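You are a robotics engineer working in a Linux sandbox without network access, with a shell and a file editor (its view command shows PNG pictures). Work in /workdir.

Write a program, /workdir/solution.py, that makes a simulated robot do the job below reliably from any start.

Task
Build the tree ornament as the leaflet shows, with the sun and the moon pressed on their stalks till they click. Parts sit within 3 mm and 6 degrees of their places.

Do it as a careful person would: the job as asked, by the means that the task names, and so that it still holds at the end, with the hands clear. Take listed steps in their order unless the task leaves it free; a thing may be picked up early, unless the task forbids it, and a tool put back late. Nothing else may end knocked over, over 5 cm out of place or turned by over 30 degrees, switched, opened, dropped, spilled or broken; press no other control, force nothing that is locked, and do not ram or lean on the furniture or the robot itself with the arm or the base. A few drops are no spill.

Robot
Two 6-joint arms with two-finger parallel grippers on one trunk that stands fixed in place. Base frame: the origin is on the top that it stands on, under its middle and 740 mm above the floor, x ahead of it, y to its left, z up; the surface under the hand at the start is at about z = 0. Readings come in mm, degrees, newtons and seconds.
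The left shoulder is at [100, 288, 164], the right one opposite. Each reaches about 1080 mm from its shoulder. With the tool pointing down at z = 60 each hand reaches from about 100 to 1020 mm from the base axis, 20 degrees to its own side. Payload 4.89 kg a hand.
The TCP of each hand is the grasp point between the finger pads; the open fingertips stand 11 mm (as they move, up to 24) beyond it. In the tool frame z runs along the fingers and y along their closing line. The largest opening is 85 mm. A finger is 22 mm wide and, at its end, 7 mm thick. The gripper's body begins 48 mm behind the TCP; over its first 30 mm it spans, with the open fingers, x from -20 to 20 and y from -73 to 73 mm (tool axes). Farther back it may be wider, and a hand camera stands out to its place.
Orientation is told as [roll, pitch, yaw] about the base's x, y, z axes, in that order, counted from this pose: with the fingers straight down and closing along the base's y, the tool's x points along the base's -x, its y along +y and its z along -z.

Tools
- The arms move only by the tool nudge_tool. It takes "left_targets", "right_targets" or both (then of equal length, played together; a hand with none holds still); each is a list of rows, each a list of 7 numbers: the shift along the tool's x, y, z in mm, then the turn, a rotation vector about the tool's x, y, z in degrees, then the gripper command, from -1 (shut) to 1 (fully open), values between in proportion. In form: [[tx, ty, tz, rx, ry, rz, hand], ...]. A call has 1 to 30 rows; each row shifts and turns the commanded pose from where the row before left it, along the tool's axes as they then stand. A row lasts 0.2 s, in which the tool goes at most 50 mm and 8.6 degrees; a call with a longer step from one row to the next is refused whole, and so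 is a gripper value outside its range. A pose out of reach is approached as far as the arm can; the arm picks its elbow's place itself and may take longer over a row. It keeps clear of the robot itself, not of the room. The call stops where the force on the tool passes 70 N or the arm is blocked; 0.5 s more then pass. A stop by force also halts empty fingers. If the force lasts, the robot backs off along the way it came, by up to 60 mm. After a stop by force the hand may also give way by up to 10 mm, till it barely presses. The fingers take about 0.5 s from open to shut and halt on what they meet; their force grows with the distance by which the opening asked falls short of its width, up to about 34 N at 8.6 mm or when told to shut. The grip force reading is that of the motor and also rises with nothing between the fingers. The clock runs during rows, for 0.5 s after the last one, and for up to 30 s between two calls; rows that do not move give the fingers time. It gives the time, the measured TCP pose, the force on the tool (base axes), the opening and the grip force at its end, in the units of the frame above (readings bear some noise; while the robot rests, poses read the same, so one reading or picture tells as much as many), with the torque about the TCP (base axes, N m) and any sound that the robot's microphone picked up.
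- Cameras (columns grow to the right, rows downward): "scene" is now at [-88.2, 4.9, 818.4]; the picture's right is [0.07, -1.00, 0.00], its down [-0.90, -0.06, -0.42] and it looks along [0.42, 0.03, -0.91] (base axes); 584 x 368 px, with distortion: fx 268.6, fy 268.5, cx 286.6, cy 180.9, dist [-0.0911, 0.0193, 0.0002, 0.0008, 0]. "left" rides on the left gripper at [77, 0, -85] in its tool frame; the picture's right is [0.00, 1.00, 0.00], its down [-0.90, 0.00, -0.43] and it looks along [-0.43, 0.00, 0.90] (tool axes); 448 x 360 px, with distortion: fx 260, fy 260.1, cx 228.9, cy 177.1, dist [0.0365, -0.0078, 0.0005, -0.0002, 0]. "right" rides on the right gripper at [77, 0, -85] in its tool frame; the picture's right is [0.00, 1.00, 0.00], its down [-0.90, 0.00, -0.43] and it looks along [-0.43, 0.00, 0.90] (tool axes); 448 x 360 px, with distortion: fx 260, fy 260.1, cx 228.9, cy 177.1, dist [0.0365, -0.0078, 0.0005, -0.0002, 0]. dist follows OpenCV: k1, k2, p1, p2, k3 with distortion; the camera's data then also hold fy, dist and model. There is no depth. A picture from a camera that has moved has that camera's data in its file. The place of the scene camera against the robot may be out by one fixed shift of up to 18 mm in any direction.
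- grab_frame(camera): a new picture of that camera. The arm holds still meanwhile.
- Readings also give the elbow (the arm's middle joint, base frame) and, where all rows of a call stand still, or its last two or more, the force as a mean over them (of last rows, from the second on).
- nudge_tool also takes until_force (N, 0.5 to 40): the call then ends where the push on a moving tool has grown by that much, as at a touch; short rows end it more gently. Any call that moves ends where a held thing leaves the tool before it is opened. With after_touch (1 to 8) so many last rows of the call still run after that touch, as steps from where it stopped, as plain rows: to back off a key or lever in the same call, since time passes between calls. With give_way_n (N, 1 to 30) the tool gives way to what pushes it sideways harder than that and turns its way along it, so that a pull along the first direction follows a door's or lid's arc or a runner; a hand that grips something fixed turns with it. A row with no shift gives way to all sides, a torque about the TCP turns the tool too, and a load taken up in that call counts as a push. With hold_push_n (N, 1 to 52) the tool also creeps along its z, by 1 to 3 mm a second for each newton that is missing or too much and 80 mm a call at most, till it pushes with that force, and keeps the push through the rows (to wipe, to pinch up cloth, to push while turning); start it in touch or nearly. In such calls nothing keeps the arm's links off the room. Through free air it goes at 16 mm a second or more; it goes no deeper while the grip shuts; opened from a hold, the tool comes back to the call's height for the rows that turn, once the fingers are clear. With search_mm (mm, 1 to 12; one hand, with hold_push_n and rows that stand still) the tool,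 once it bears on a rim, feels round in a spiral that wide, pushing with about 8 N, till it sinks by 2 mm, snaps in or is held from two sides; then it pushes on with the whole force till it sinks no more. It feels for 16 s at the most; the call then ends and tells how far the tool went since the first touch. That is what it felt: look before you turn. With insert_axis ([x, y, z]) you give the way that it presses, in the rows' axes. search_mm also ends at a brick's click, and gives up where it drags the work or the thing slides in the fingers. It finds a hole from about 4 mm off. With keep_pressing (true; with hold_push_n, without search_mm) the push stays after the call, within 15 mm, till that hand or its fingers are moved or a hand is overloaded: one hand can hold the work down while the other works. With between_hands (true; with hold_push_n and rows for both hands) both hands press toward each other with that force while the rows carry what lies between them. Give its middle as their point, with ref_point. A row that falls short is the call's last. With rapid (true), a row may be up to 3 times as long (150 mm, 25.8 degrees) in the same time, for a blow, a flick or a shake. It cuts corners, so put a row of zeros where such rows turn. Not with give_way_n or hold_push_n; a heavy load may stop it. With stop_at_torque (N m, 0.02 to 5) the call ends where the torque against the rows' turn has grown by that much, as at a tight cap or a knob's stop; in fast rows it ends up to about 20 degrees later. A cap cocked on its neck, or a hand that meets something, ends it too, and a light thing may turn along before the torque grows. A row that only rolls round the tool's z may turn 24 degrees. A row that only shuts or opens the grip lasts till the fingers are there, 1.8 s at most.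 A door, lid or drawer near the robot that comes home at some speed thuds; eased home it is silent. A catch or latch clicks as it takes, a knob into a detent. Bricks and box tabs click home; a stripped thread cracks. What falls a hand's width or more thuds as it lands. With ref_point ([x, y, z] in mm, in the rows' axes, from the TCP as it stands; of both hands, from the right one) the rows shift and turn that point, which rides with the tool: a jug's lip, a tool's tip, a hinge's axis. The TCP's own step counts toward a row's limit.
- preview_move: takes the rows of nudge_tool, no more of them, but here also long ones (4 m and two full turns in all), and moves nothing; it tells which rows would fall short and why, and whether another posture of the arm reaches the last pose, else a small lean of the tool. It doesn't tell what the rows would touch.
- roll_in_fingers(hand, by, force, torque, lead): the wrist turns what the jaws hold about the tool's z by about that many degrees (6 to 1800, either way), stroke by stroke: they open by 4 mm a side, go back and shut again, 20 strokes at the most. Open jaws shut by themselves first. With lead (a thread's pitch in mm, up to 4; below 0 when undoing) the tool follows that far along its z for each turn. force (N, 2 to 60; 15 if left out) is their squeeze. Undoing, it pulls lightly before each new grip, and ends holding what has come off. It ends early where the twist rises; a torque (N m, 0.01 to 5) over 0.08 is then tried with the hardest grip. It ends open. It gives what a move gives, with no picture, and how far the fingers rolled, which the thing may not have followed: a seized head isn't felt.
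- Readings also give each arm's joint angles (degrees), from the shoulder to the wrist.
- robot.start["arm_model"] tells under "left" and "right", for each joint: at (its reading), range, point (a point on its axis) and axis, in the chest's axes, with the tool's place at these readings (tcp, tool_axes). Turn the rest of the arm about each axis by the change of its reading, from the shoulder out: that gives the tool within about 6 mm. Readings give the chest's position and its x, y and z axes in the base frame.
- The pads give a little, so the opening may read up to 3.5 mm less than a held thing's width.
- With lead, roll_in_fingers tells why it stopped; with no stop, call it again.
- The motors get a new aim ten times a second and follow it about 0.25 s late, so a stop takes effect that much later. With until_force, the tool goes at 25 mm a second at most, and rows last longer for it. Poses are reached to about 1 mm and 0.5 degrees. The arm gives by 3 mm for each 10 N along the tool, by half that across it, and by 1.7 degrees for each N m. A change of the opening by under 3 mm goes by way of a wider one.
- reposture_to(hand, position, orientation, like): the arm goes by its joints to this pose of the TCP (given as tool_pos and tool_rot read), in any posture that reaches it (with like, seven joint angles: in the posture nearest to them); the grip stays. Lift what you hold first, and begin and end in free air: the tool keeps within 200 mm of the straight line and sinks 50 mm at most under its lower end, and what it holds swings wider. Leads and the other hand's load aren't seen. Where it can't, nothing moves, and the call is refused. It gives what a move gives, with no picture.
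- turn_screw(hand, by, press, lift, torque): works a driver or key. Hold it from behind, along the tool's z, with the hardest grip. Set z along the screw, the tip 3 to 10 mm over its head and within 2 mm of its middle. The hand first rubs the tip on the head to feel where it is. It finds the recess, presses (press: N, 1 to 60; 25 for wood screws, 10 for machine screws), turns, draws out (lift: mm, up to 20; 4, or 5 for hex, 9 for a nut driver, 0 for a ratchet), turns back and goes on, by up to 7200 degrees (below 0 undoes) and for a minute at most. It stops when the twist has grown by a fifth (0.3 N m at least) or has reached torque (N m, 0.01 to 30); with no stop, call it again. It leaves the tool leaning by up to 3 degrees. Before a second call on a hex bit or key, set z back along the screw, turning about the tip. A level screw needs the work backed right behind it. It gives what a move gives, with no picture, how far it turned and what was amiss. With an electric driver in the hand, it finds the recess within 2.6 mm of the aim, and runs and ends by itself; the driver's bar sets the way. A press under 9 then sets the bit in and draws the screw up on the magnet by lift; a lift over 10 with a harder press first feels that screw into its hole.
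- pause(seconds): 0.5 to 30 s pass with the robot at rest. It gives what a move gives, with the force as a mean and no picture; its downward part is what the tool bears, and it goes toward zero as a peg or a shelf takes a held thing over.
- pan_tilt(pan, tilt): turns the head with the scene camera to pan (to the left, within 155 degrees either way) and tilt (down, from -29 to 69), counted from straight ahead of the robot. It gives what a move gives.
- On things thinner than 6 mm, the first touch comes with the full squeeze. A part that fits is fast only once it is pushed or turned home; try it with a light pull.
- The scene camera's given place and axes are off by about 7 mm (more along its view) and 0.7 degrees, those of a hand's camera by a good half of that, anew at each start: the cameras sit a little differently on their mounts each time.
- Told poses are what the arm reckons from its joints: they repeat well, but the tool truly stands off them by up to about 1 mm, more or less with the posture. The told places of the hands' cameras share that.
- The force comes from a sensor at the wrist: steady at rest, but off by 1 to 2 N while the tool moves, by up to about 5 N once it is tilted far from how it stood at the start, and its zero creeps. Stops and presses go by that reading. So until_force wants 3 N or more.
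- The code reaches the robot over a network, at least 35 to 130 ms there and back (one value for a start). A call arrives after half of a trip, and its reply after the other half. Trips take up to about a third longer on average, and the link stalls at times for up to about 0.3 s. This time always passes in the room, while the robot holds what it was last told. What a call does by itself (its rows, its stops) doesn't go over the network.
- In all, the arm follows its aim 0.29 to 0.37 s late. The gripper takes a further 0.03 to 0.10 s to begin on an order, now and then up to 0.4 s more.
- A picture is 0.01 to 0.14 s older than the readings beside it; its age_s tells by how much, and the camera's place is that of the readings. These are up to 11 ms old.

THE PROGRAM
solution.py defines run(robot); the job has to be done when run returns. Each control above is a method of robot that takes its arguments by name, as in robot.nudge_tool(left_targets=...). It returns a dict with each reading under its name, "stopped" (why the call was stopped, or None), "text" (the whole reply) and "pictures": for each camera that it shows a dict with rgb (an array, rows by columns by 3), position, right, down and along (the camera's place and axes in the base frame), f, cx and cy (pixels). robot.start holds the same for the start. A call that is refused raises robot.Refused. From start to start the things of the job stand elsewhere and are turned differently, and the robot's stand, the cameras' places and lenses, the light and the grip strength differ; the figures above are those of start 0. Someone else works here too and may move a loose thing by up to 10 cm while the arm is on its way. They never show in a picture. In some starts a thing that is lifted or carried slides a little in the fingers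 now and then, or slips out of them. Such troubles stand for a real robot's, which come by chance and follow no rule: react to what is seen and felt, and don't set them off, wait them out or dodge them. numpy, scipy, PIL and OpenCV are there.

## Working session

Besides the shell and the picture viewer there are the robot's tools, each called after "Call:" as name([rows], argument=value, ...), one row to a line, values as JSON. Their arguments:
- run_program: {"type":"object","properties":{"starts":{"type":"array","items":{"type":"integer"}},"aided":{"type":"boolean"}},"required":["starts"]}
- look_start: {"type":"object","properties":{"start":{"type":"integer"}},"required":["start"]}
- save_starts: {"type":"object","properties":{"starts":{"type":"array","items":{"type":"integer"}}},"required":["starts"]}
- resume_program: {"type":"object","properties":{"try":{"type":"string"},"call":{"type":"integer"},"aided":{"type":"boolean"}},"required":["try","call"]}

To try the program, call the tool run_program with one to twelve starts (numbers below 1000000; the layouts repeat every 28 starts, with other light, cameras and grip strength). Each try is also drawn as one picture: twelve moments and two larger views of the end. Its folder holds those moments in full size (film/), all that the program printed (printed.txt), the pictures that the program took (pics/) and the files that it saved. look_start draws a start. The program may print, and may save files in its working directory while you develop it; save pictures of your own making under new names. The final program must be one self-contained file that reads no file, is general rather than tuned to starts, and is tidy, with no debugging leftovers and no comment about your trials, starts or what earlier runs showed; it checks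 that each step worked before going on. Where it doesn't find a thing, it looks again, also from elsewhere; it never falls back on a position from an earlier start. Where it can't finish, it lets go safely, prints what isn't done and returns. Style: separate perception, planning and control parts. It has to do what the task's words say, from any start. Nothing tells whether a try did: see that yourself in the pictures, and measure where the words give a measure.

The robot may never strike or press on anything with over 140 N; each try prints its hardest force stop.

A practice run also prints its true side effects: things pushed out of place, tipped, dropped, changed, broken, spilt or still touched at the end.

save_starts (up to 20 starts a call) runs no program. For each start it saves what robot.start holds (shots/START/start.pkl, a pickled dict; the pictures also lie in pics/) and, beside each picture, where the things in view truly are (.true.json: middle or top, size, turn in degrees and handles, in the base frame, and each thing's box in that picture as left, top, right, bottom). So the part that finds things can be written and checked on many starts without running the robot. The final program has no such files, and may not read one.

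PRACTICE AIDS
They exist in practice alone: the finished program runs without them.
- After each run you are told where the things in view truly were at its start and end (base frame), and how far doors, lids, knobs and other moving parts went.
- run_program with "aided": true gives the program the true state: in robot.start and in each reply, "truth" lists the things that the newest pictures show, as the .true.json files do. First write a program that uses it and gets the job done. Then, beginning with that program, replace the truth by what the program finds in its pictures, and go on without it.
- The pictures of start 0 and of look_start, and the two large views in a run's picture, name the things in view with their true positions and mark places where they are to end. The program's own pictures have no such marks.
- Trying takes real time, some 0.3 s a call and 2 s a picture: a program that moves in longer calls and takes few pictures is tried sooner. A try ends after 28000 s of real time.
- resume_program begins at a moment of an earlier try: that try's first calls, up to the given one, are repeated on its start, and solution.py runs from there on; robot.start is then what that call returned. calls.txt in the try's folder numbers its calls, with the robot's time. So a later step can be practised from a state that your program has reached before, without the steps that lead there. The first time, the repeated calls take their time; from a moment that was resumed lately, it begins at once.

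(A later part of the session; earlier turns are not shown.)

```bash
cd /workdir && cat src/a_geometry.py src/b_kit.py
```

```text
"""Builds the tree ornament in the leaflet's order: stalks, sun and moon, wooden halves, resin halves.

Sections: geometry, the kit, the robot's body, perception, planning, control, the job.
Lengths are in mm, angles in degrees, forces in N. A pose is a 4 x 4 matrix, in the robot's base
frame unless said otherwise.
"""
from contextlib import suppress
from dataclasses import dataclass
from itertools import chain

import cv2
import numpy as np
from numpy.linalg import inv, norm
from scipy.ndimage import map_coordinates
from scipy.optimize import least_squares
from scipy.sparse.csgraph import dijkstra
from scipy.spatial import KDTree
from scipy.spatial.transform import Rotation


class Setback(Exception):
    """A step did not work; it may work after a new look."""


# ======================================================================================
# Geometry
# ======================================================================================

X, Y, Z = np.eye(3)
ALL_ROUND = np.arange(0, 360, 15)
CHANCE = np.random.default_rng(0)


def unit(vector):
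    return vector / (norm(vector, axis=-1, keepdims=True) + 1e-12)


def shift(offset):
    """The pose (or poses) that moves by an offset."""
    offset = np.asarray(offset, float)
    pose = np.tile(np.eye(4), offset.shape[:-1] + (1, 1))
    pose[..., :3, 3] = offset
    return pose


def raised(pose, height):
    return shift(height * Z) @ pose


def turn(axis, angle=1.0):
    """The pose (or poses) that turns by the rotation vector axis * angle."""
    vector = np.asarray(angle, float)[..., None] * axis
    pose = shift(np.zeros(vector.shape))
    pose[..., :3, :3] = Rotation.from_rotvec(vector, degrees=True).as_matrix()
    return pose


def turn_onto(source, target):
    """The shortest turn that takes one direction to another."""
    axis = np.cross(source, target)
    return turn(unit(axis) if norm(axis) > 1e-9 else X, angle_between(source, target))


def angle_between(a, b):
    return np.degrees(np.arccos(np.clip(np.sum(unit(a) * unit(b), axis=-1), -1, 1)))


def place(pose):
    return pose[..., :3, 3]


def z_axis(pose):
    return pose[..., :3, 2]


def bearing(azimuth, slant):
    """The direction that leans from straight up by a slant, toward an azimuth."""
    return z_axis(turn(Z, azimuth) @ turn(Y, slant))


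def attitude(pose):
    """A pose without its shift."""
    return shift(-place(pose)) @ pose


def rotation_vector(pose):
    return Rotation.from_matrix(pose[..., :3, :3]).as_rotvec(degrees=True)


def apply(pose, points):
    """Points (n x 3) carried by a pose, or by each of several poses."""
    return np.asarray(points, float) @ np.swapaxes(pose[..., :3, :3], -1, -2) + pose[..., None, :3, 3]


def ring(radius, count):
    """Points and tangents round a circle in the x-y plane."""
    angle = np.arange(count) * 2 * np.pi / count
    spokes = np.c_[np.cos(angle), np.sin(angle), np.zeros(count)]
    return radius * spokes, np.cross(Z, spokes)


def stroke(a, b, spacing):
    """Points and tangents along a straight line."""
    count = max(1, round(norm(b - a) / spacing))
    return np.linspace(a, b, count + 2)[1:-1], np.tile(unit(b - a), (count, 1))


def joined(curves):
    return tuple(np.vstack(arrays) for arrays in zip(*curves))


def border(corners, spacing):
    """Points and tangents along the sides of a closed polygon."""
    return joined(stroke(a, b, spacing) for a, b in zip(corners, np.roll(corners, -1, axis=0)))


def rectangle(middle, half_x, half_y):
    return np.array([(-1, -1, 0), (1, -1, 0), (1, 1, 0), (-1, 1, 0)]) * (half_x, half_y, 0) + middle


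@dataclass
class Solid:
    """A box, swollen on all sides by a radius: a block, a capsule or a sphere."""
    pose: np.ndarray
    half: np.ndarray
    radius: float = 0.0

    def at(self, pose):
        return Solid(pose @ self.pose, self.half, self.radius)

    def local(self, points):
        return (points - place(self.pose)) @ self.pose[:3, :3]

    def distance(self, points):
        beyond = np.maximum(np.abs(self.local(points)) - self.half, 0)
        return np.sqrt(np.einsum("...i,...i", beyond, beyond)) - self.radius

    def hides(self, eye, points):
        """Whether the box round this solid cuts the line from the eye to each point."""
        start = self.local(eye)
        span = self.local(points) - start + 1e-9
        size = self.half + self.radius
        near, far = (-size - start) / span, (size - start) / span
        enters, leaves = np.minimum(near, far).max(axis=-1), np.maximum(near, far).min(axis=-1)
        return (enters > 0) & (enters < np.minimum(leaves, 0.995))


def block(low, high, radius=0.0):
    low, high = np.array(low, float), np.array(high, float)
    return Solid(shift((low + high) / 2), (high - low) / 2, radius)


def capsule(a, b, radius):
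    a, b = np.array(a, float), np.array(b, float)
    return Solid(shift((a + b) / 2) @ turn_onto(Z, b - a), Z * norm(b - a) / 2, radius)


def hidden(solids, eye, points):
    covered = np.zeros(np.broadcast_shapes(np.shape(eye), np.shape(points))[:-1], bool)
    for solid in solids:
        covered |= solid.hides(eye, points)
    return covered


def gap_to(solids, centres, radii):
    """The least distance between any solid and any sphere, for each set of spheres."""
    return np.min([(solid.distance(centres) - radii).min(axis=-1) for solid in solids], axis=0)


def gap_to_capsules(spheres, a, b, radius):
    """The least distance between each set of spheres (x, y, z, radius) and its own capsule."""
    offsets, span = spheres[..., :3] - a[:, None], (b - a)[:, None]
    share = np.clip(np.sum(offsets * span, axis=-1) / np.sum(span * span, axis=-1), 0, 1)
    return np.min(norm(offsets - share[..., None] * span, axis=-1) - spheres[..., 3], axis=1) - radius


# ======================================================================================
# The kit
# ======================================================================================

# Lowest and highest hue, saturation and brightness (1 is the picture's median).
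ORANGE = (17, 0.68, 0.5), (33, 1.0, 99)
WHITE = (0, 0.0, 0.95), (360, 0.2, 99)
BLUE = (205, 0.35, 0.3), (245, 1.0, 99)
WALNUT = (-50, 0.1, 0.1), (-6, 1.0, 1.4)        # its hue is counted from that of the other woods
GREEN = (60, 0.2, 0.1), (175, 1.0, 99)
TEAL = (130, 0.25, 0.1), (205, 1.0, 99)
SHADED = (0, 0.3, 0.05), (360, 1.0, 0.6)        # the sides of any standing part

BOARD_TOP, MAT_TOP, BASE_TOP = 14.0, 15.5, 40.0
HOLE_DEPTH, HOLDER_HEIGHT = 15.0, 16.0
MAST_FOOT = 85.0        # no part lies this near the robot's middle
SUN_HOLE, MOON_HOLE = (42, 48), (42, -48)
SHORT_SLOT, LEFT_SLOT, RIGHT_SLOT = (-26, 0), (-18, 95), (-18, -95)


class Shape:
    """How a kind of thing looks and how much room it takes, in its own frame."""
    solids = []
    colour = None
    lying = np.eye(4)       # its pose when it lies on a surface at height 0
    patch = None            # the flat polygon that shows its colour when it lies
    grain = 3.0             # how finely that patch has to be sought
    yaws = range(-45, 46, 3)        # how it may be turned when it lies
    agreement = 0.75        # the share of its outline that must lie on edges in a picture

    def outline(self, eye):
        """Points and tangents of the edges that show from a place."""
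        raise NotImplementedError

    def probes(self):
        """Points just inside and just outside the border of the patch."""
        points, tangents = border(self.patch, 3 * self.grain)
        normal = unit(np.cross(self.patch, np.roll(self.patch, -1, axis=0)).sum(axis=0))
        outward = 1.6 * self.grain * np.cross(tangents, normal)
        return points - outward, points + outward


class Board(Shape):
    solids = [block((-145, -330, 0), (145, 330, BOARD_TOP)), block((-95, -160, 0), (95, 160, MAT_TOP))]

    def outline(self, eye):
        return joined([border(rectangle(BOARD_TOP * Z, 145, 330), 16),
                       border(rectangle(MAT_TOP * Z, 95, 160), 8)])


class Base(Shape):
    solids = [block((-62, -145, MAT_TOP), (30, 145, BASE_TOP)), block((0, -120, MAT_TOP), (66, 120, BASE_TOP))]
    colour = BLUE
    patch = rectangle(BASE_TOP * Z, 42, 142)
    grain = 5.0

    def outline(self, eye):
        half = np.c_[[(-62, 125), (-40, 145), (25, 140), (66, 100)], np.full(4, BASE_TOP)]
        rim, tangents = ring(6.25, 16)
        holes = [(rim + (*hole, BASE_TOP), tangents) for hole in (SUN_HOLE, MOON_HOLE)]
        slots = [border(rectangle((*slot, BASE_TOP), 3.3, 12.3), 3.5)
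                 for slot in (SHORT_SLOT, LEFT_SLOT, RIGHT_SLOT)]
        return joined([border(np.vstack([half, half[::-1] * (1, -1, 1)]), 5), *holes, *slots])


class Leaflet(Shape):
    """A sheet that leans back from its lower edge."""
    solids = [block((0, -210, -200), (300, 210, 0), 8).at(turn(Y, -63))]
    colour = WHITE
    patch = apply(turn(Y, -63), rectangle(149 * X, 149, 210))
    grain = 7.0


class Piece(Shape):
    """The shape of a part that is picked up and pushed into its seat along its -z."""
    width = 0.0             # between the fingers
    depth = 0.0             # how far it travels from the first touch till it is seated
    turns = (0,)            # turns about its z that leave it the same
    agreement = 0.5
    middle = np.zeros(3)
    spheres = None          # rows of x, y, z, radius that cover it

    def grasps(self, pose):
        """Kinds of grasp, each a width and poses of the point between the fingertips. The first
        kind takes the part from its upper end; the others take it crosswise when it has fallen."""
        raise NotImplementedError

    def sightlines(self, pose):
        """Directions from which its edges show well."""
        return bearing(ALL_ROUND, 45)

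    def lookalikes(self, pose):
        """A pose, and those in which the shape looks nearly the same."""
        return [pose]


def leaning(yaws, leans):
    """Attitudes of a gripper that points down, leans about its closing line and yaws."""
    return np.reshape(turn(Z, yaws)[:, None] @ turn(Y, np.add(leans, 180)), (-1, 4, 4))


def reaching(heights, attitudes, depths):
    """Poses that aim at points of the z axis, in each attitude, and pass them by each depth."""
    poses = shift(np.outer(heights, Z))[:, None, None] @ attitudes[:, None] @ shift(np.outer(depths, Z))
    return poses.reshape(-1, 4, 4)


class Half(Piece):
    """Half a tree: a plate in the y-z plane with its foot at the origin."""
    width = 6.0
    turns = (0, 180)
    lying = shift(3 * Z) @ turn(Y, 90)
    holder = block((-15, -30, 0), (15, 30, HOLDER_HEIGHT))

    def __init__(self, colour, profile, grip_height, depth):
        self.colour, self.grip_height, self.depth = colour, grip_height, depth
        side = np.c_[np.zeros(len(profile)), profile]
        self.patch = np.vstack([side, side[::-1] * (1, -1, 1)])
        self.middle = side[:, 2].max() / 2 * Z
        branches = [b[1:] for a, b, c in zip(side, side[1:], side[2:]) if b[1] > max(a[1], c[1])]
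        self.corners = [(12, branches[0][1] - 20), (12, 2), *branches]      # where it can be taken by its edges
        self.solids = [block((-3, -max(a[1], b[1]), a[2]), (3, max(a[1], b[1]), b[2]))
                       for a, b in zip(side, side[1:]) if b[2] > a[2]]
        self.spheres = np.insert(border(self.patch, 12)[0], 3, 4, axis=1)

    def outline(self, eye):
        points, tangents = border(self.patch, 4)
        rim = np.sum(np.cross(tangents, X) * unit(eye - points), axis=1) > 0.15
        near = np.sign(eye[0]) * self.width / 2 * X
        face = ~rim | (self.colour is not WALNUT)       # dark wood shows no edge between rim and face
        return joined([(points[face] + near, tangents[face]), (points[rim] - near, tangents[rim])])

    def grasps(self, pose):
        yield self.width, pose @ reaching(self.grip_height, leaning((90, 270), range(-40, 41, 10)), 0)
        onto_edge = leaning((90, 270), np.r_[-120:-69:10, 70:121:10])
        yield self.width, pose @ reaching(np.arange(0, self.grip_height - 18, 6), onto_edge, (-4, 2, 8))
        for half_width, height in self.corners:
            for slant in (0, 15, -15, 30, -30, 45, -45):
                attitudes = leaning((-10, 0, 10, 170, 180, 190), (90 + slant, -90 - slant))
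                depths = np.arange(-0.5, 7, 0.5) - 11 * np.tan(np.radians(abs(slant)))      # a pad's corner dips
                yield 2 * half_width, pose @ reaching(height + np.arange(-6, 7, 4), attitudes, depths)

    def sightlines(self, pose):
        directions = super().sightlines(pose)
        return directions[np.abs(directions @ pose[:3, 0]) > 0.45]


class Stalk(Piece):
    """A rod with its foot at the origin and a brass pin at its upper end."""
    PIN = 9.0
    width = 12.0
    depth = HOLE_DEPTH
    turns = range(0, 360, 30)
    colour = WALNUT
    lying = shift(6 * Z) @ turn(Y, 90)
    holder = block((-17, -17, 0), (17, 17, HOLDER_HEIGHT))

    def __init__(self, length):
        self.shoulder = length - self.PIN
        self.middle = length / 2 * Z
        self.patch = np.array([(0, 6, 0), (0, 6, self.shoulder), (0, -6, self.shoulder), (0, -6, 0)])
        self.solids = [capsule(6 * Z, (length - 6) * Z, 6)]
        self.spheres = np.insert(np.linspace(6 * Z, (length - 6) * Z, 12), 3, 6, axis=1)

    def outline(self, eye):
        away = -unit(eye * (1, 1, 0))
        across = np.cross(away, Z)
        side = [(5.7, 0), (5.7, self.shoulder)], [(2.8, self.shoulder + 2), (2.8, self.shoulder + 6.5)]
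        curves = [stroke(*(way * radius * across + height * Z for radius, height in line), spacing)
                  for way in (-1, 1) for line, spacing in zip(side, (4, 1.5))]
        ends = (4.5, 0, -1, 44), (5, self.shoulder, 1, 20), (1.6, self.shoulder + self.PIN, 1, 20)
        for radius, height, facing, count in ends:
            rim, tangents = ring(radius, count)
            shows = rim @ away * (eye[2] - height) * facing > 0
            curves.append((rim[shows] + height * Z, tangents[shows]))
        return joined(curves)

    def grasps(self, pose):
        yield self.width, pose @ reaching(self.shoulder - 25, leaning(self.turns, range(-36, 37, 12)), (14, -2))
        crosswise = leaning(range(0, 360, 4), (-90, 90))
        yield self.width, pose @ reaching(np.linspace(-3, self.shoulder + 3, 19), crosswise, np.arange(1.5, 8))

    def sightlines(self, pose):
        """A lying stalk is seen lengthwise, since it then covers its own shadow."""
        directions = super().sightlines(pose)
        return directions[np.abs(directions @ np.cross(z_axis(pose), Z)) < 0.2]

    def lookalikes(self, pose):
        return [pose, pose @ shift(self.shoulder * Z) @ turn(X, 180)]


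class Ball(Piece):
    """A sphere about the origin, with a flat on its -z side that bears the socket."""
    depth = Stalk.PIN
    turns = ALL_ROUND
    yaws = (0,)

    def __init__(self, colour, radius, flat):
        self.colour, self.radius, self.flat, self.width = colour, radius, flat, 2 * radius
        self.agreement = 0.62 if colour is WHITE else 0.5       # many other things are white
        self.lying = shift((radius + flat) / 2 * Z)
        self.patch = ring(radius, 16)[0]
        self.solids = [Solid(np.eye(4), np.zeros(3), radius)]
        self.spheres = np.array([[0, 0, 0, radius]])

    def outline(self, eye):
        share = (self.radius / norm(eye)) ** 2
        points, tangents = ring(self.radius * np.sqrt(1 - share), 60)
        facing = turn_onto(Z, eye)
        return apply(facing, points) + share * eye, apply(facing, tangents)

    def grasps(self, pose):
        """Deep grasps from straight above, and a random choice of others for tight places."""
        deepest = self.flat - 4.5
        low, high = (0, -35, -65, -4, 4), (360, 35, 65, 4, deepest)
        yaw, roll, lean, aside, reach = CHANCE.uniform(low, high, (12000, 5)).T
        others = turn(Z, yaw) @ turn(X, roll) @ turn(Y, 180 + lean) @ shift(np.outer(aside, X) + np.outer(reach, Z))
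        grasps = np.vstack([leaning(range(0, 360, 10), (0,)) @ shift(deepest * Z), others])
        yield self.width, shift(place(pose)) @ grasps[np.abs(grasps[:, :3, 1] @ z_axis(pose)) < 0.6]


TALL_TIERS = np.array([(12, 18), (33, 18), (21.5, 49), (27.8, 49), (15.7, 78.3), (21.3, 78.3)])
SHORT_TIERS = np.array([(12, 18), (28, 18), (18.3, 37.6), (23.5, 37.6), (13.3, 56), (18.2, 56)])
RESIN_FOOT = [(3.3, 3), (4.8, 0), (12, 0)]
TALL_WOOD = Half(WALNUT, [(12, 0), *(TALL_TIERS + (0, HOLE_DEPTH)), (16.2, 104), (3.3, 104), (3.3, 63)],
                 grip_height=72, depth=HOLE_DEPTH)
SHORT_WOOD = Half(WALNUT, [(12, 0), *(SHORT_TIERS + (0, HOLE_DEPTH)), (13.8, 78), (3.3, 78), (3.3, 48)],
                  grip_height=47, depth=HOLE_DEPTH)
GREEN_RESIN = Half(GREEN, [(3.3, 48.5), *RESIN_FOOT, *TALL_TIERS, (3.6, 115)], grip_height=93, depth=89)
TEAL_RESIN = Half(TEAL, [(3.3, 33.8), *RESIN_FOOT, *SHORT_TIERS, (3.2, 80)], grip_height=66.5, depth=63)
LONG_STALK, SHORT_STALK = Stalk(144), Stalk(104)
SUN, MOON = Ball(ORANGE, 19, 16), Ball(WHITE, 14, 12)


@dataclass(eq=False)
class Thing:
    name: str
    shape: Shape
    pose: np.ndarray = None     # None while its place is unknown

    def solids(self):
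        return [] if self.pose is None else [solid.at(self.pose) for solid in self.shape.solids]


@dataclass(eq=False)
class Part(Thing):
    seat: np.ndarray = None     # where it belongs, in the frame of the ornament's base
    holder: np.ndarray = None   # where it comes from, in the frame of the board
    stalk: Thing = None         # what a ball is pressed on
    stands_in: Thing = None     # the board till it is taken, the base once it is seated
    last_place: np.ndarray = None       # where a search for it begins
    clicked: bool = False

    def is_loose_ball(self):
        return isinstance(self.shape, Ball) and not self.clicked


def parts_in_order():
    """The parts in the order of the leaflet's steps."""
    def planted(name, shape, hole, holder):
        return Part(name, shape, seat=shift((*hole, BASE_TOP - HOLE_DEPTH)), holder=shift((*holder, BOARD_TOP)))

    def pinned(name, shape, stalk):
        return Part(name, shape, seat=stalk.seat @ shift((stalk.shape.shoulder + shape.flat) * Z), stalk=stalk)

    def crossed(name, shape, wood, holder):
        seat = wood.seat @ shift(HOLE_DEPTH * Z) @ turn(Z, 90)
        return Part(name, shape, seat=seat, holder=shift((*holder, BOARD_TOP)))

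    long = planted("long stalk", LONG_STALK, SUN_HOLE, (-40, -295))
    short = planted("short stalk", SHORT_STALK, MOON_HOLE, (-40, 295))
    middle = planted("short wooden half", SHORT_WOOD, SHORT_SLOT, (-90, 210))
    right = planted("right wooden half", TALL_WOOD, RIGHT_SLOT, (5, 210))
    left = planted("left wooden half", TALL_WOOD, LEFT_SLOT, (100, 210))
    return [short, long, pinned("moon", MOON, short), pinned("sun", SUN, long), middle, right, left,
            crossed("teal resin half", TEAL_RESIN, middle, (-90, -210)),
            crossed("left resin half", GREEN_RESIN, left, (5, -210)),
            crossed("right resin half", GREEN_RESIN, right, (100, -210))]


def table_grid(spacing):
    return np.mgrid[-150:800:spacing, -650:650:spacing, 0:1].reshape(3, -1).T


class World:
    """What is known about the things on the table."""
    TABLE = block((-2000, -2000, -100), (2000, 2000, 0))
    # In the board's frame: where parts can lie; the wall and the corner where other things are kept;
    # places where a ball can be set down, and where a long part can; places to look round for a lost part.
    WORK_AREA = block((-420, -530, -50), (410, 580, 150))
    OUT_OF_BOUNDS = [block((415, -2000, 0), (1000, 2000, 2000)), block((200, 320, 0), (415, 1000, 110))]
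    SPARE_SPOTS = [(-25, 48, 0), (-25, -48, 0), (-115, 0, 0), (120, 100, 0), (120, -100, 0)]
    SPARE_STRIPS = [(-110, 0, BOARD_TOP), (110, 0, BOARD_TOP), (90, 420, 0), (90, -420, 0)]
    SEARCH_SPOTS = [(0, 190, 0), (0, -190, 0), (-170, 0, 0), (170, 0, 0), (60, 380, 0), (60, -380, 0)]

    def __init__(self):
        self.board = Thing("parts board", Board())
        self.base = Thing("ornament base", Base())
        self.leaflet = Thing("leaflet", Leaflet())
        self.parts = parts_in_order()
        for part in self.parts:
            part.stands_in = None if part.holder is None else self.board

    def move(self, thing, pose):
        """Gives a thing a new pose. The parts that stand in it go along."""
        for part in self.parts:
            if part.stands_in is thing:
                part.pose = pose @ (part.holder if thing is self.board else inv(thing.pose) @ part.pose)
        thing.pose = pose

    def holder(self, part):
        return self.board.pose @ part.holder

    def seat(self, part):
        """Where a part belongs. A ball's seat follows the lean of its stalk."""
        seat = self.base.pose @ part.seat
        if part.stalk is None:
            return seat
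        on_stalk = part.stalk.pose @ inv(part.stalk.seat) @ part.seat
        return raised(on_stalk, place(seat - on_stalk)[2])

    def sits(self, part):
        """Whether a part, as last measured, is in its seat."""
        seat = self.seat(part)
        offset = apply(part.pose - seat, [part.shape.middle])[0]
        if isinstance(part.shape, Ball):
            return part.clicked and norm(offset) < 5
        return norm(offset[:2]) < 3.5 and offset[2] < 3 and angle_between(z_axis(part.pose), z_axis(seat)) < 6

    def solids(self, *without):
        things = [thing for thing in (self.board, self.base, self.leaflet, *self.parts) if thing not in without]
        fixtures = [part.shape.holder.at(part.holder) for part in self.parts if part.holder is not None]
        solids = [self.TABLE, *(solid for thing in things for solid in thing.solids())]
        if self.board.pose is not None:
            solids += [solid.at(self.board.pose) for solid in fixtures + self.OUT_OF_BOUNDS]
        return solids

    def surface(self, spacing):
        """A grid of points on the surfaces where a part can lie."""
        grid = table_grid(spacing)
        grid[:, 2] = self.ground(grid)
        inside = self.WORK_AREA.at(self.board.pose).distance(grid) == 0
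        return grid[inside & (norm(grid, axis=1) > MAST_FOOT)]

    def stands_true(self, part):
        """Whether a part stands upright. A ball does if it lies as low as only its flat allows."""
        height = place(part.pose)[2] - self.ground(place(part.pose))
        return z_axis(part.pose) @ Z > 0.98 and (part.stalk is None or height < place(part.shape.lying)[2])

    def spare_spots(self):
        spots = apply(self.board.pose, self.SPARE_SPOTS)
        return np.c_[spots[:, :2], self.ground(spots)]

    def resting_places(self, part, lying):
        """Where a long part can be left: standing in its holder, or lying just over a spare strip."""
        if not lying:
            return self.holder(part)
        strips = shift(self.SPARE_STRIPS)[:, None] @ turn(Z, (90, 270))
        return raised(self.board.pose @ strips @ part.shape.lying @ shift(-part.shape.middle), 10)

    def ground(self, points):
        """The height of the surface under each point."""
        heights = np.zeros(np.shape(points)[:-1])
        for solid in self.board.solids() + self.base.solids():
            over = np.all(np.abs(solid.local(points)[..., :2]) < solid.half[:2], axis=-1)
            heights = np.maximum(heights, over * (place(solid.pose)[2] + solid.half[2]))
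        return heights
```

```bash
cd /workdir && cat src/c_body.py src/d_perception.py
```

```text
# ======================================================================================
# The robot's body
# ======================================================================================

HANDS = ("right", "left")
POINTING_DOWN = turn(Y, 180)
WIDE_OPEN = 85.0
CAMERA_PLACE = np.array([77.0, 0, -85])
CLEAR_SIGHT = unit(np.array([-0.30, 0, 0.95]))      # a line of sight that passes the fingers
MAST = [capsule((0, 0, -20), (0, 0, 25), 52), capsule((0, 0, 40), (0, 0, 70), 42),
        block((-120, -28, 85), (76, 28, 112)), capsule((0, 0, 100), (-165, 0, 800), 22),
        block((-200, -60, 760), (-40, 60, 900))]


def fingertip(opening):
    """How far the fingertips stand beyond the TCP."""
    return np.sqrt(57.0 ** 2 - (opening / 2 - 5) ** 2) - 32.2


def gripper_spheres(opening):
    """Rows of x, y, z, radius in the tool frame that cover the gripper and its camera."""
    pad, tip = opening / 2, fingertip(opening)
    knuckle = np.linspace((pad + 22, tip - 52), (55 + opening / 14, tip - 95), 4)
    finger = [(x, pad + 3.7, tip - 3, 4) for x in (-8, 0, 8)]
    finger += [(x, pad + 6.7, tip - back, 7.5) for x in (-5, 5) for back in (12, 21, 30, 39)]
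    finger += [(x, y, z, 12.5) for x in (-7, 7) for y, z in [(pad + 9, tip - 50), *knuckle]]
    body = [(0, y, -70, 22) for y in (-22, 0, 22)] + [(0, 0, z, 41) for z in (-114, -140, -170)]
    fittings = [(79, 0, -97, 24), (52, 0, -115, 13), (-40, 0, -102, 28)]
    return np.vstack([finger, np.array(finger) * (1, -1, 1, 1), body, fittings])


class Kinematics:
    """One six-joint arm in its elbow-up posture. All methods work on arrays of postures."""
    UPPER_ARM, FOREARM, WRIST_SIDE, WRIST, HAND = 425.0, 392.0, 134.0, 100.0, 242.0
    SPHERES = (2, 4, 4, 10, 4, 12, 5, 5, 4)     # how many cover each link
    LOW = np.array([-120.0, -85, 15, -20, 22, -171])
    HIGH = np.array([130.0, 100, 157, 215, 158, 171])

    def __init__(self, hand, readings):
        self.side = 1 if hand == "right" else -1
        self.shoulder = np.add(readings["arm_model"][hand]["point"][0], readings["chest position"])

    def _wrist_frame(self, heading, pitch, roll):
        return turn(Z, heading) @ turn(Y, pitch) @ turn(X, roll) @ POINTING_DOWN

    def _on_housing(self, joints, points):
        """Where points of the drum at the upper arm's root are; their y runs along its axis."""
        pan, lift = np.atleast_2d(joints).T[:2]
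        return apply(shift(self.shoulder) @ turn(Z, self.side * pan) @ turn(Y, lift), points * (1, self.side, 1))

    def keels(self, joints):
        """Points on the two edges under that drum, which pass just over the shortest parts."""
        return self._on_housing(joints, np.array([(x, y, -65.5) for x in (-25, 25) for y in range(155, 206, 5)]))

    def forward(self, joints):
        """The tool's poses, and the links from the foot out as capsules (end, end, radius)."""
        pan, lift, elbow, bend, twist, spin = np.atleast_2d(joints).T
        heading = turn(Z, self.side * pan)
        inward = self.side * heading[:, :3, 1]
        upper, fore, link = (z_axis(heading @ turn(Y, angle))
                             for angle in (lift, lift + elbow, lift + elbow - bend + 90))
        shoulder = np.broadcast_to(self.shoulder, inward.shape)
        knee = shoulder + self.UPPER_ARM * upper
        cuff = knee + self.FOREARM * fore
        wrist = cuff + self.WRIST_SIDE * inward + self.WRIST * link
        tool = self._wrist_frame(self.side * pan, lift + elbow - bend, self.side * (90 - twist))
        tool = shift(wrist + self.HAND * z_axis(tool)) @ tool @ turn(Z, self.side * spin)
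        links = [(shoulder - 150 * Z, shoulder - 105 * Z, 76),
                 (shoulder - 100 * Z, shoulder + 20 * Z, 60),
                 (shoulder + 38 * inward, shoulder + 158 * inward, 60),
                 (shoulder + 138 * inward, knee + 138 * inward, 50),
                 (knee + 27 * inward, knee + 147 * inward, 55),
                 (knee + 7 * inward, cuff + 7 * inward, 38),
                 (cuff - 13 * inward, cuff + 127 * inward, 40),
                 (wrist - 120 * link, wrist, 40),
                 (wrist - 20 * z_axis(tool), wrist + 60 * z_axis(tool), 40)]
        return tool, links

    def inverse(self, tools):
        """Joint angles for the tool's poses, and which of them the joints allow."""
        tools = np.reshape(tools, (-1, 4, 4))
        x, y, z = (place(tools) - self.HAND * z_axis(tools) - self.shoulder).T
        out = np.sqrt(np.maximum(x * x + y * y - self.WRIST_SIDE ** 2, 0))
        heading = np.degrees(np.arctan2(y, x) - self.side * np.arctan2(self.WRIST_SIDE, out))
        along = z_axis(turn(Z, -heading) @ tools)
        roll = np.degrees(np.arcsin(np.clip(along[:, 1], -1, 1)))
        pitch = np.arctan2(-along[:, 0], -along[:, 2])
        reach, height = out - self.WRIST * np.cos(pitch), z + self.WRIST * np.sin(pitch)
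        a, b = self.UPPER_ARM, self.FOREARM
        elbow = np.arccos(np.clip((reach ** 2 + height ** 2 - a * a - b * b) / (2 * a * b), -1, 1))
        lift = np.arctan2(reach, height) - np.arctan2(b * np.sin(elbow), a + b * np.cos(elbow))
        lift, elbow, pitch = np.degrees([lift, elbow, pitch])
        rest = inv(self._wrist_frame(heading, pitch, roll)) @ tools
        spin = np.degrees(np.arctan2(rest[:, 1, 0], rest[:, 0, 0]))
        joints = np.c_[self.side * heading, lift, elbow, lift + elbow - pitch,
                       90 - self.side * roll, self.side * spin]
        ahead_of_mast = x + self.shoulder[0] > -50
        return joints, ahead_of_mast & (out > 70) & np.all((joints > self.LOW) & (joints < self.HIGH), axis=1)

    def spheres(self, joints, carried):
        """Spheres that cover the links and what the tool carries (spheres in its frame)."""
        tool, links = self.forward(joints)
        groups = [(np.linspace(a, b, count, axis=1), radius) for (a, b, radius), count in zip(links, self.SPHERES)]
        groups.insert(3, (self._on_housing(joints, ring(38, 12)[0][:, (0, 2, 1)] + 187 * Y), 19))
        groups.append((apply(tool, carried[:, :3]), carried[:, 3]))
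        return np.hstack([np.insert(centres, 3, radii, axis=2) for centres, radii in groups])


# ======================================================================================
# Perception
# ======================================================================================

# How far a pose may be off: along x, y, z and about x, y, z.
FIXED = np.zeros(6)
HAND_MOUNT = np.array([3, 3, 4, 0.5, 0.5, 0.5])
SCENE_MOUNT = np.array([12, 12, 12, 0.7, 0.7, 0.7])
SPOTTED = np.array([7, 7, 1.5, 0.2, 0.2, 3])
MEASURED = np.array([1.5, 1.5, 1, 0.1, 0.1, 0.5])
STANDING = np.array([0.7, 0.7, 0.5, 1.5, 1.5, 1])
INSERTED = np.array([1, 1, 2.5, 1, 1, 1])
LYING = np.array([6, 6, 1.5, 0, 0, 0])
DISTURBED = np.array([4, 4, 4, 4, 4, 4])
DISPLAYED = np.array([5, 0.3, 5, 0.2, 5, 0.2])


def nudged(pose, change):
    """A pose shifted and turned about its own origin by six numbers (or by each row of such)."""
    return shift(place(pose) + change[..., :3]) @ turn(change[..., 3:]) @ attitude(pose)


def sample(image, pixels):
    """An image's values at an array of pixel positions."""
    pixels = np.asarray(pixels, np.float32)
    return cv2.remap(image, pixels[..., 0], pixels[..., 1], cv2.INTER_LINEAR)


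class View:
    """A picture with its camera's pose. The robot's own body, as spheres, hides parts of it."""
    FAINTEST_EDGE, CLEAR_EDGE = 4.0, 15.0

    def __init__(self, picture, mount, robot_spheres):
        self.told = shift(picture["position"])
        axes = np.c_[picture["right"], picture["down"], picture["along"]]
        self.told[:3, :3] = Rotation.from_matrix(axes).as_matrix()
        self.mount = mount
        self.focal = np.array([picture["f"], picture.get("fy", picture["f"])])
        self.centre = np.array([picture["cx"], picture["cy"]])
        self.lens = picture.get("dist", np.zeros(5))
        self.image = cv2.GaussianBlur(np.asarray(picture["rgb"], np.float32), (0, 0), 0.6)
        self.size = np.array(self.image.shape[1::-1])
        self.spheres = robot_spheres[norm(robot_spheres[:, :3] - self.eye, axis=1) > robot_spheres[:, 3] + 10]
        across, down = (cv2.Sobel(self.image, -1, *order) / 8 for order in ((1, 0), (0, 1)))
        products = np.stack([across * across, across * down, down * down], axis=-1).sum(axis=2)
        self.slopes = cv2.GaussianBlur(products, (0, 0), 0.7)

    @property
    def eye(self):
        return place(self.told @ self.mount)

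    def project(self, points):
        local = apply(inv(self.told @ self.mount), points)
        x, y = np.clip(np.moveaxis(local[..., :2] / np.maximum(local[..., 2:], 1e-3), -1, 0), -1.5, 1.5)
        k1, k2, p1, p2, k3 = self.lens
        r2 = x * x + y * y
        radial = 1 + r2 * (k1 + r2 * (k2 + r2 * k3))
        return self.centre + self.focal * np.stack([x * radial + 2 * p1 * x * y + p2 * (r2 + 2 * x * x),
                                                    y * radial + 2 * p2 * x * y + p1 * (r2 + 2 * y * y)], axis=-1)

    def project_edges(self, pose, points, tangents):
        """Where edge points fall in the picture, and the edge's normals there."""
        pixels = self.project(apply(pose, points))
        along = unit(self.project(apply(pose, points + 0.1 * tangents)) - pixels)
        return pixels, along[..., ::-1] * (-1, 1)

    def shows(self, points, solids):
        """Which points are in the picture, with neither the robot nor a solid in front of them."""
        pixels = self.project(points)
        framed = np.all((pixels > 4) & (pixels < self.size - 5), axis=1)
        centres, radii = self.spheres[:, :3] - self.eye, 1.15 * self.spheres[:, 3]
        along = unit(points - self.eye) @ centres.T
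        between = (along > 0) & (along < norm(points - self.eye, axis=1)[:, None])
        struck = between & (np.sum(centres ** 2, axis=1) - along ** 2 < radii ** 2)
        return framed & ~struck.any(axis=1) & ~hidden(solids, self.eye, points)

    def coloured(self, colour):
        """An image that is 1 where the picture has a colour and 0 elsewhere."""
        hsv = cv2.cvtColor(self.image, cv2.COLOR_RGB2HSV)
        hue, _, brightness = np.moveaxis(hsv, -1, 0)
        brightness /= np.median(brightness)
        if colour is WALNUT:
            hue[:] = (hue - np.median(hue[(hue > 15) & (hue < 55)]) + 180) % 360 - 180
        return np.float32(np.all((hsv >= colour[0]) & (hsv <= colour[1]), axis=2))

    def visible_outline(self, shape, pose, solids):
        points, tangents = shape.outline(apply(inv(pose), [self.eye])[0])
        shown = self.shows(apply(pose, points), solids)
        return points[shown], tangents[shown]

    def support(self, poses, points, tangents):
        """How clear an edge the picture has along some of an outline's points, in each pose: 0 to 1."""
        every = 1 + len(points) // 120
        pixels, normals = self.project_edges(poses, points[::every], tangents[::every])
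        u, v = np.moveaxis(normals, -1, 0)
        squares = np.sum(sample(self.slopes, pixels) * np.stack([u * u, 2 * u * v, v * v], axis=-1), axis=-1)
        return np.tanh(np.sqrt(np.abs(squares)) / self.CLEAR_EDGE)

    def match_edges(self, shape, pose, solids, reach):
        """For the outline's points, the nearest strong edges in the picture, to a part of a pixel."""
        points, tangents = self.visible_outline(shape, pose, solids)
        pixels, normals = self.project_edges(pose, points, tangents)
        if len(points) == 0:
            return Matches(self, points, pixels, normals, 0)
        steps = np.arange(-reach - 1, reach + 1.01, 0.25)
        lines = pixels[:, None] + steps[:, None] * normals[:, None]
        aside = (normals[:, ::-1] * (-1, 1))[:, None]
        profile = np.mean([sample(self.image, lines + k * aside) for k in (-1, 0, 1)], axis=0)
        slope = norm(profile[:, 6:] - profile[:, :-6], axis=2) / 1.5
        before, here, after = slope[:, :-2], slope[:, 1:-1], slope[:, 2:]
        offsets = steps[4:-4] + 0.125 * (before - after) / np.minimum(before - 2 * here + after, -1e-6)
        peaks = (here >= before) & (here >= after) & (here > self.FAINTEST_EDGE)
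        chosen = np.argmax(peaks * here * np.exp(-0.5 * (steps[4:-4] / reach) ** 2), axis=1)
        edges = pixels + offsets[np.arange(len(points)), chosen, None] * normals
        found = peaks.any(axis=1)
        return Matches(self, points[found], edges[found], normals[found], len(points))


@dataclass
class Matches:
    """Points of an outline and the edges in one view that they were paired with."""
    view: View
    points: np.ndarray
    edges: np.ndarray
    normals: np.ndarray
    sought: int

    def misses(self, pose):
        return np.sum((self.view.project(apply(pose, self.points)) - self.edges) * self.normals, axis=1)


def rough_pose(views, shape, pose, slack, solids):
    """The pose within the slack whose outline runs best along the views' edges, by a narrowing random search."""
    outlines = {view: view.visible_outline(shape, pose, solids) for view in views}
    views = [view for view in views if len(outlines[view][0])]
    if not views:
        return pose
    chance, best = np.random.default_rng(0), np.zeros(6)
    for spread in (1.2, 0.6, 0.3, 0.1):
        trials = np.vstack([best, best + spread * chance.normal(size=(700, 6))])
        support = np.hstack([view.support(nudged(pose, trials * slack), *outlines[view]) for view in views])
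        best = trials[np.argmax(support.mean(axis=1) - 0.004 * np.sum(trials ** 2, axis=1))]
    return nudged(pose, best * slack)


def fit_outline(views, shape, pose, slack, solids, mount_slack=FIXED):
    """The pose that lays a shape's outline on the views' edges, and the share of it that agrees.

    Each view may be off by a pixel or so, as the arm's told poses are. With a mount slack, the
    views' common camera mount is fitted too and left in the views.
    """
    mounts = [view.mount for view in views]

    def misses(change, matches):
        for view, mount in zip(views, mounts):
            view.mount = nudged(mount, change[6:12] * mount_slack)
        moved = nudged(pose, change[:6] * slack)
        return np.concatenate([match.misses(moved) + match.normals @ (0.5 * drift)
                               for match, drift in zip(matches, change[12:].reshape(-1, 2))])

    def costs(change, matches, scale):
        pixels = misses(change, matches)
        return np.r_[np.sign(pixels) * scale * np.sqrt(np.log1p((pixels / scale) ** 2)), 0.7 * change]

    def guess_from(*some_views):
        return rough_pose(some_views, shape, pose, slack + mount_slack + MEASURED / 2, solids)

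    change = np.zeros(12 + 2 * len(views))
    guesses = [guess_from(view) for view in views] if mount_slack.any() else [guess_from(*views)] * len(views)
    for reach, scale in ((3, 3.0), (2, 0.8), (1.5, 0.5)):
        matches = [view.match_edges(shape, guess, solids, reach) for view, guess in zip(views, guesses)]
        change = least_squares(costs, change, args=(matches, scale), ftol=1e-3, max_nfev=20).x
        agreeing = np.sum(np.abs(misses(change, matches)) < 0.8)
        guesses = [nudged(pose, change[:6] * slack)] * len(views)
    return guesses[0], agreeing / max(sum(match.sought for match in matches), 25 * len(views))


def spot(view, shape, solids, surface=table_grid):
    """Up to three poses, the likeliest first, in which a view shows the shape's coloured patch."""
    mask = view.coloured(shape.colour)
    inner, outer = (apply(shape.lying, points) for points in shape.probes())
    middle = inner.mean(axis=0)
    places = surface(shape.grain) + middle * Z
    columns, rows = np.clip(view.project(places), 0, view.size - 1).astype(int).T
    places = places[cv2.dilate(mask, np.ones((5, 5)))[rows, columns] > 0]
    places = places[view.shows(places, solids)]
    if len(places) == 0:
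        return []
    scores = []
    for yaw in shape.yaws:
        inside, outside = (sample(mask, view.project(places[:, None] + apply(turn(Z, yaw), points - middle)))
                           for points in (inner, outer))
        scores.append(inside.mean(axis=1) - 1.5 * outside.mean(axis=1))
    scores, poses = np.array(scores), []
    while len(poses) < 3 and scores.max() > 0.5:
        row, column = np.unravel_index(scores.argmax(), scores.shape)
        near = norm(places - places[column], axis=1) < norm(outer - middle, axis=1).max()
        centre = places[near & (scores[row] > 0.95 * scores.max())].mean(axis=0)
        poses.append(shift(centre) @ turn(Z, shape.yaws[row]) @ shift(-middle) @ shape.lying)
        scores[:, near] = 0
    return poses


def visual_hull(views, colour, points, solids, known):
    """For each point of a 2-d array, how well the views agree that something of a colour is there.
    A view has no say where a solid hides the point, or where a known one lies behind it."""
    masks = [np.maximum(view.coloured(colour), view.coloured(SHADED)) for view in views]
    votes = np.array([sample(mask, view.project(points)) for view, mask in zip(views, masks)])
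    likely = votes.sum(axis=0) > 1.2
    points = points[likely]
    say = np.array([view.shows(points, solids) & ~hidden(known, view.eye, 3 * points - 2 * view.eye) for view in views])
    hull = np.zeros(likely.shape)
    hull[likely] = np.sum(votes[:, likely] * say, axis=0) / np.maximum(say.sum(axis=0), 2.5)
    return hull ** 2


def evolve(poses, score):
    """The best pose that random steps lead to from many poses, the worst of which drop out in each round."""
    scores = score(poses)
    for spread in np.geomspace(6, 0.3, 150):
        steps = CHANCE.normal(0, spread, (2, len(poses), 3))
        trials = poses @ shift(steps[0]) @ turn(3.3 * steps[1])
        results = score(trials)
        better = results > scores
        poses[better], scores[better] = trials[better], results[better]
        kept = np.argsort(-scores)[:int(0.975 * len(poses))]
        poses, scores = poses[kept], scores[kept]
    return poses[0]


def locate(views, shape, centre, solids, known):
    """A few poses near a place, the likeliest first, in which the views show a part, however it rests."""
    cell, size = 3.0, (134, 134, 64)
    corner = (centre - cell * size[0] / 2) * (1, 1, 0)
    points = corner + cell * np.moveaxis(np.indices(size), 0, -1)
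    hull = visual_hull(views, shape.colour, points.reshape(size[0], -1, 3), solids, known).reshape(size)
    probes = np.array(shape.probes()) - shape.middle

    def contrast(poses):
        cells = np.moveaxis(apply(poses[:, None], probes) - corner, -1, 0) / cell
        return map_coordinates(hull, cells, order=1).mean(axis=2) @ (1, -0.8)

    for _ in range(5):
        if hull.max() > 0.6:
            seeds = shift(CHANCE.choice(points[hull > 0.6], 5000)) @ turn(CHANCE.uniform(-180, 180, (5000, 3)))
            pose = evolve(seeds, contrast) @ shift(-shape.middle)
            yield pose
            hull[gap_to([solid.at(pose) for solid in shape.solids], points[..., None, :], 0) < 10] = 0


def find_socket(views, ball, centre, solids):
    """The direction from a ball's centre to its socket, or None where no view shows the dark hole."""
    directions = unit(np.random.default_rng(0).normal(size=(20000, 3)))
    across = unit(np.cross(directions, X))
    spokes = ring(1, 8)[0][:, :2] @ np.stack([across, np.cross(directions, across)], axis=1)
    mouths = centre + ball.flat * directions
    darkness, weights = [], []
    for view in views:
        grey = view.image.max(axis=2)
        hole, flat = (sample(grey, view.project(mouths[:, None] + radius * spokes)) for radius in (1.8, 4.8))
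        darkness.append(1 - hole.mean(axis=1) / (flat.min(axis=1) + 1))
        facing = np.maximum(np.sum(directions * unit(view.eye - mouths), axis=1) - 0.33, 0)
        telling = facing > 0
        facing[telling] *= view.shows(mouths[telling], solids)
        weights.append(facing)
    score = np.sum(np.multiply(darkness, weights), axis=0) / (np.sum(weights, axis=0) + 0.02)
    return unit(directions[score > 0.8 * score.max()].mean(axis=0)) if score.max() > 0.35 else None
```

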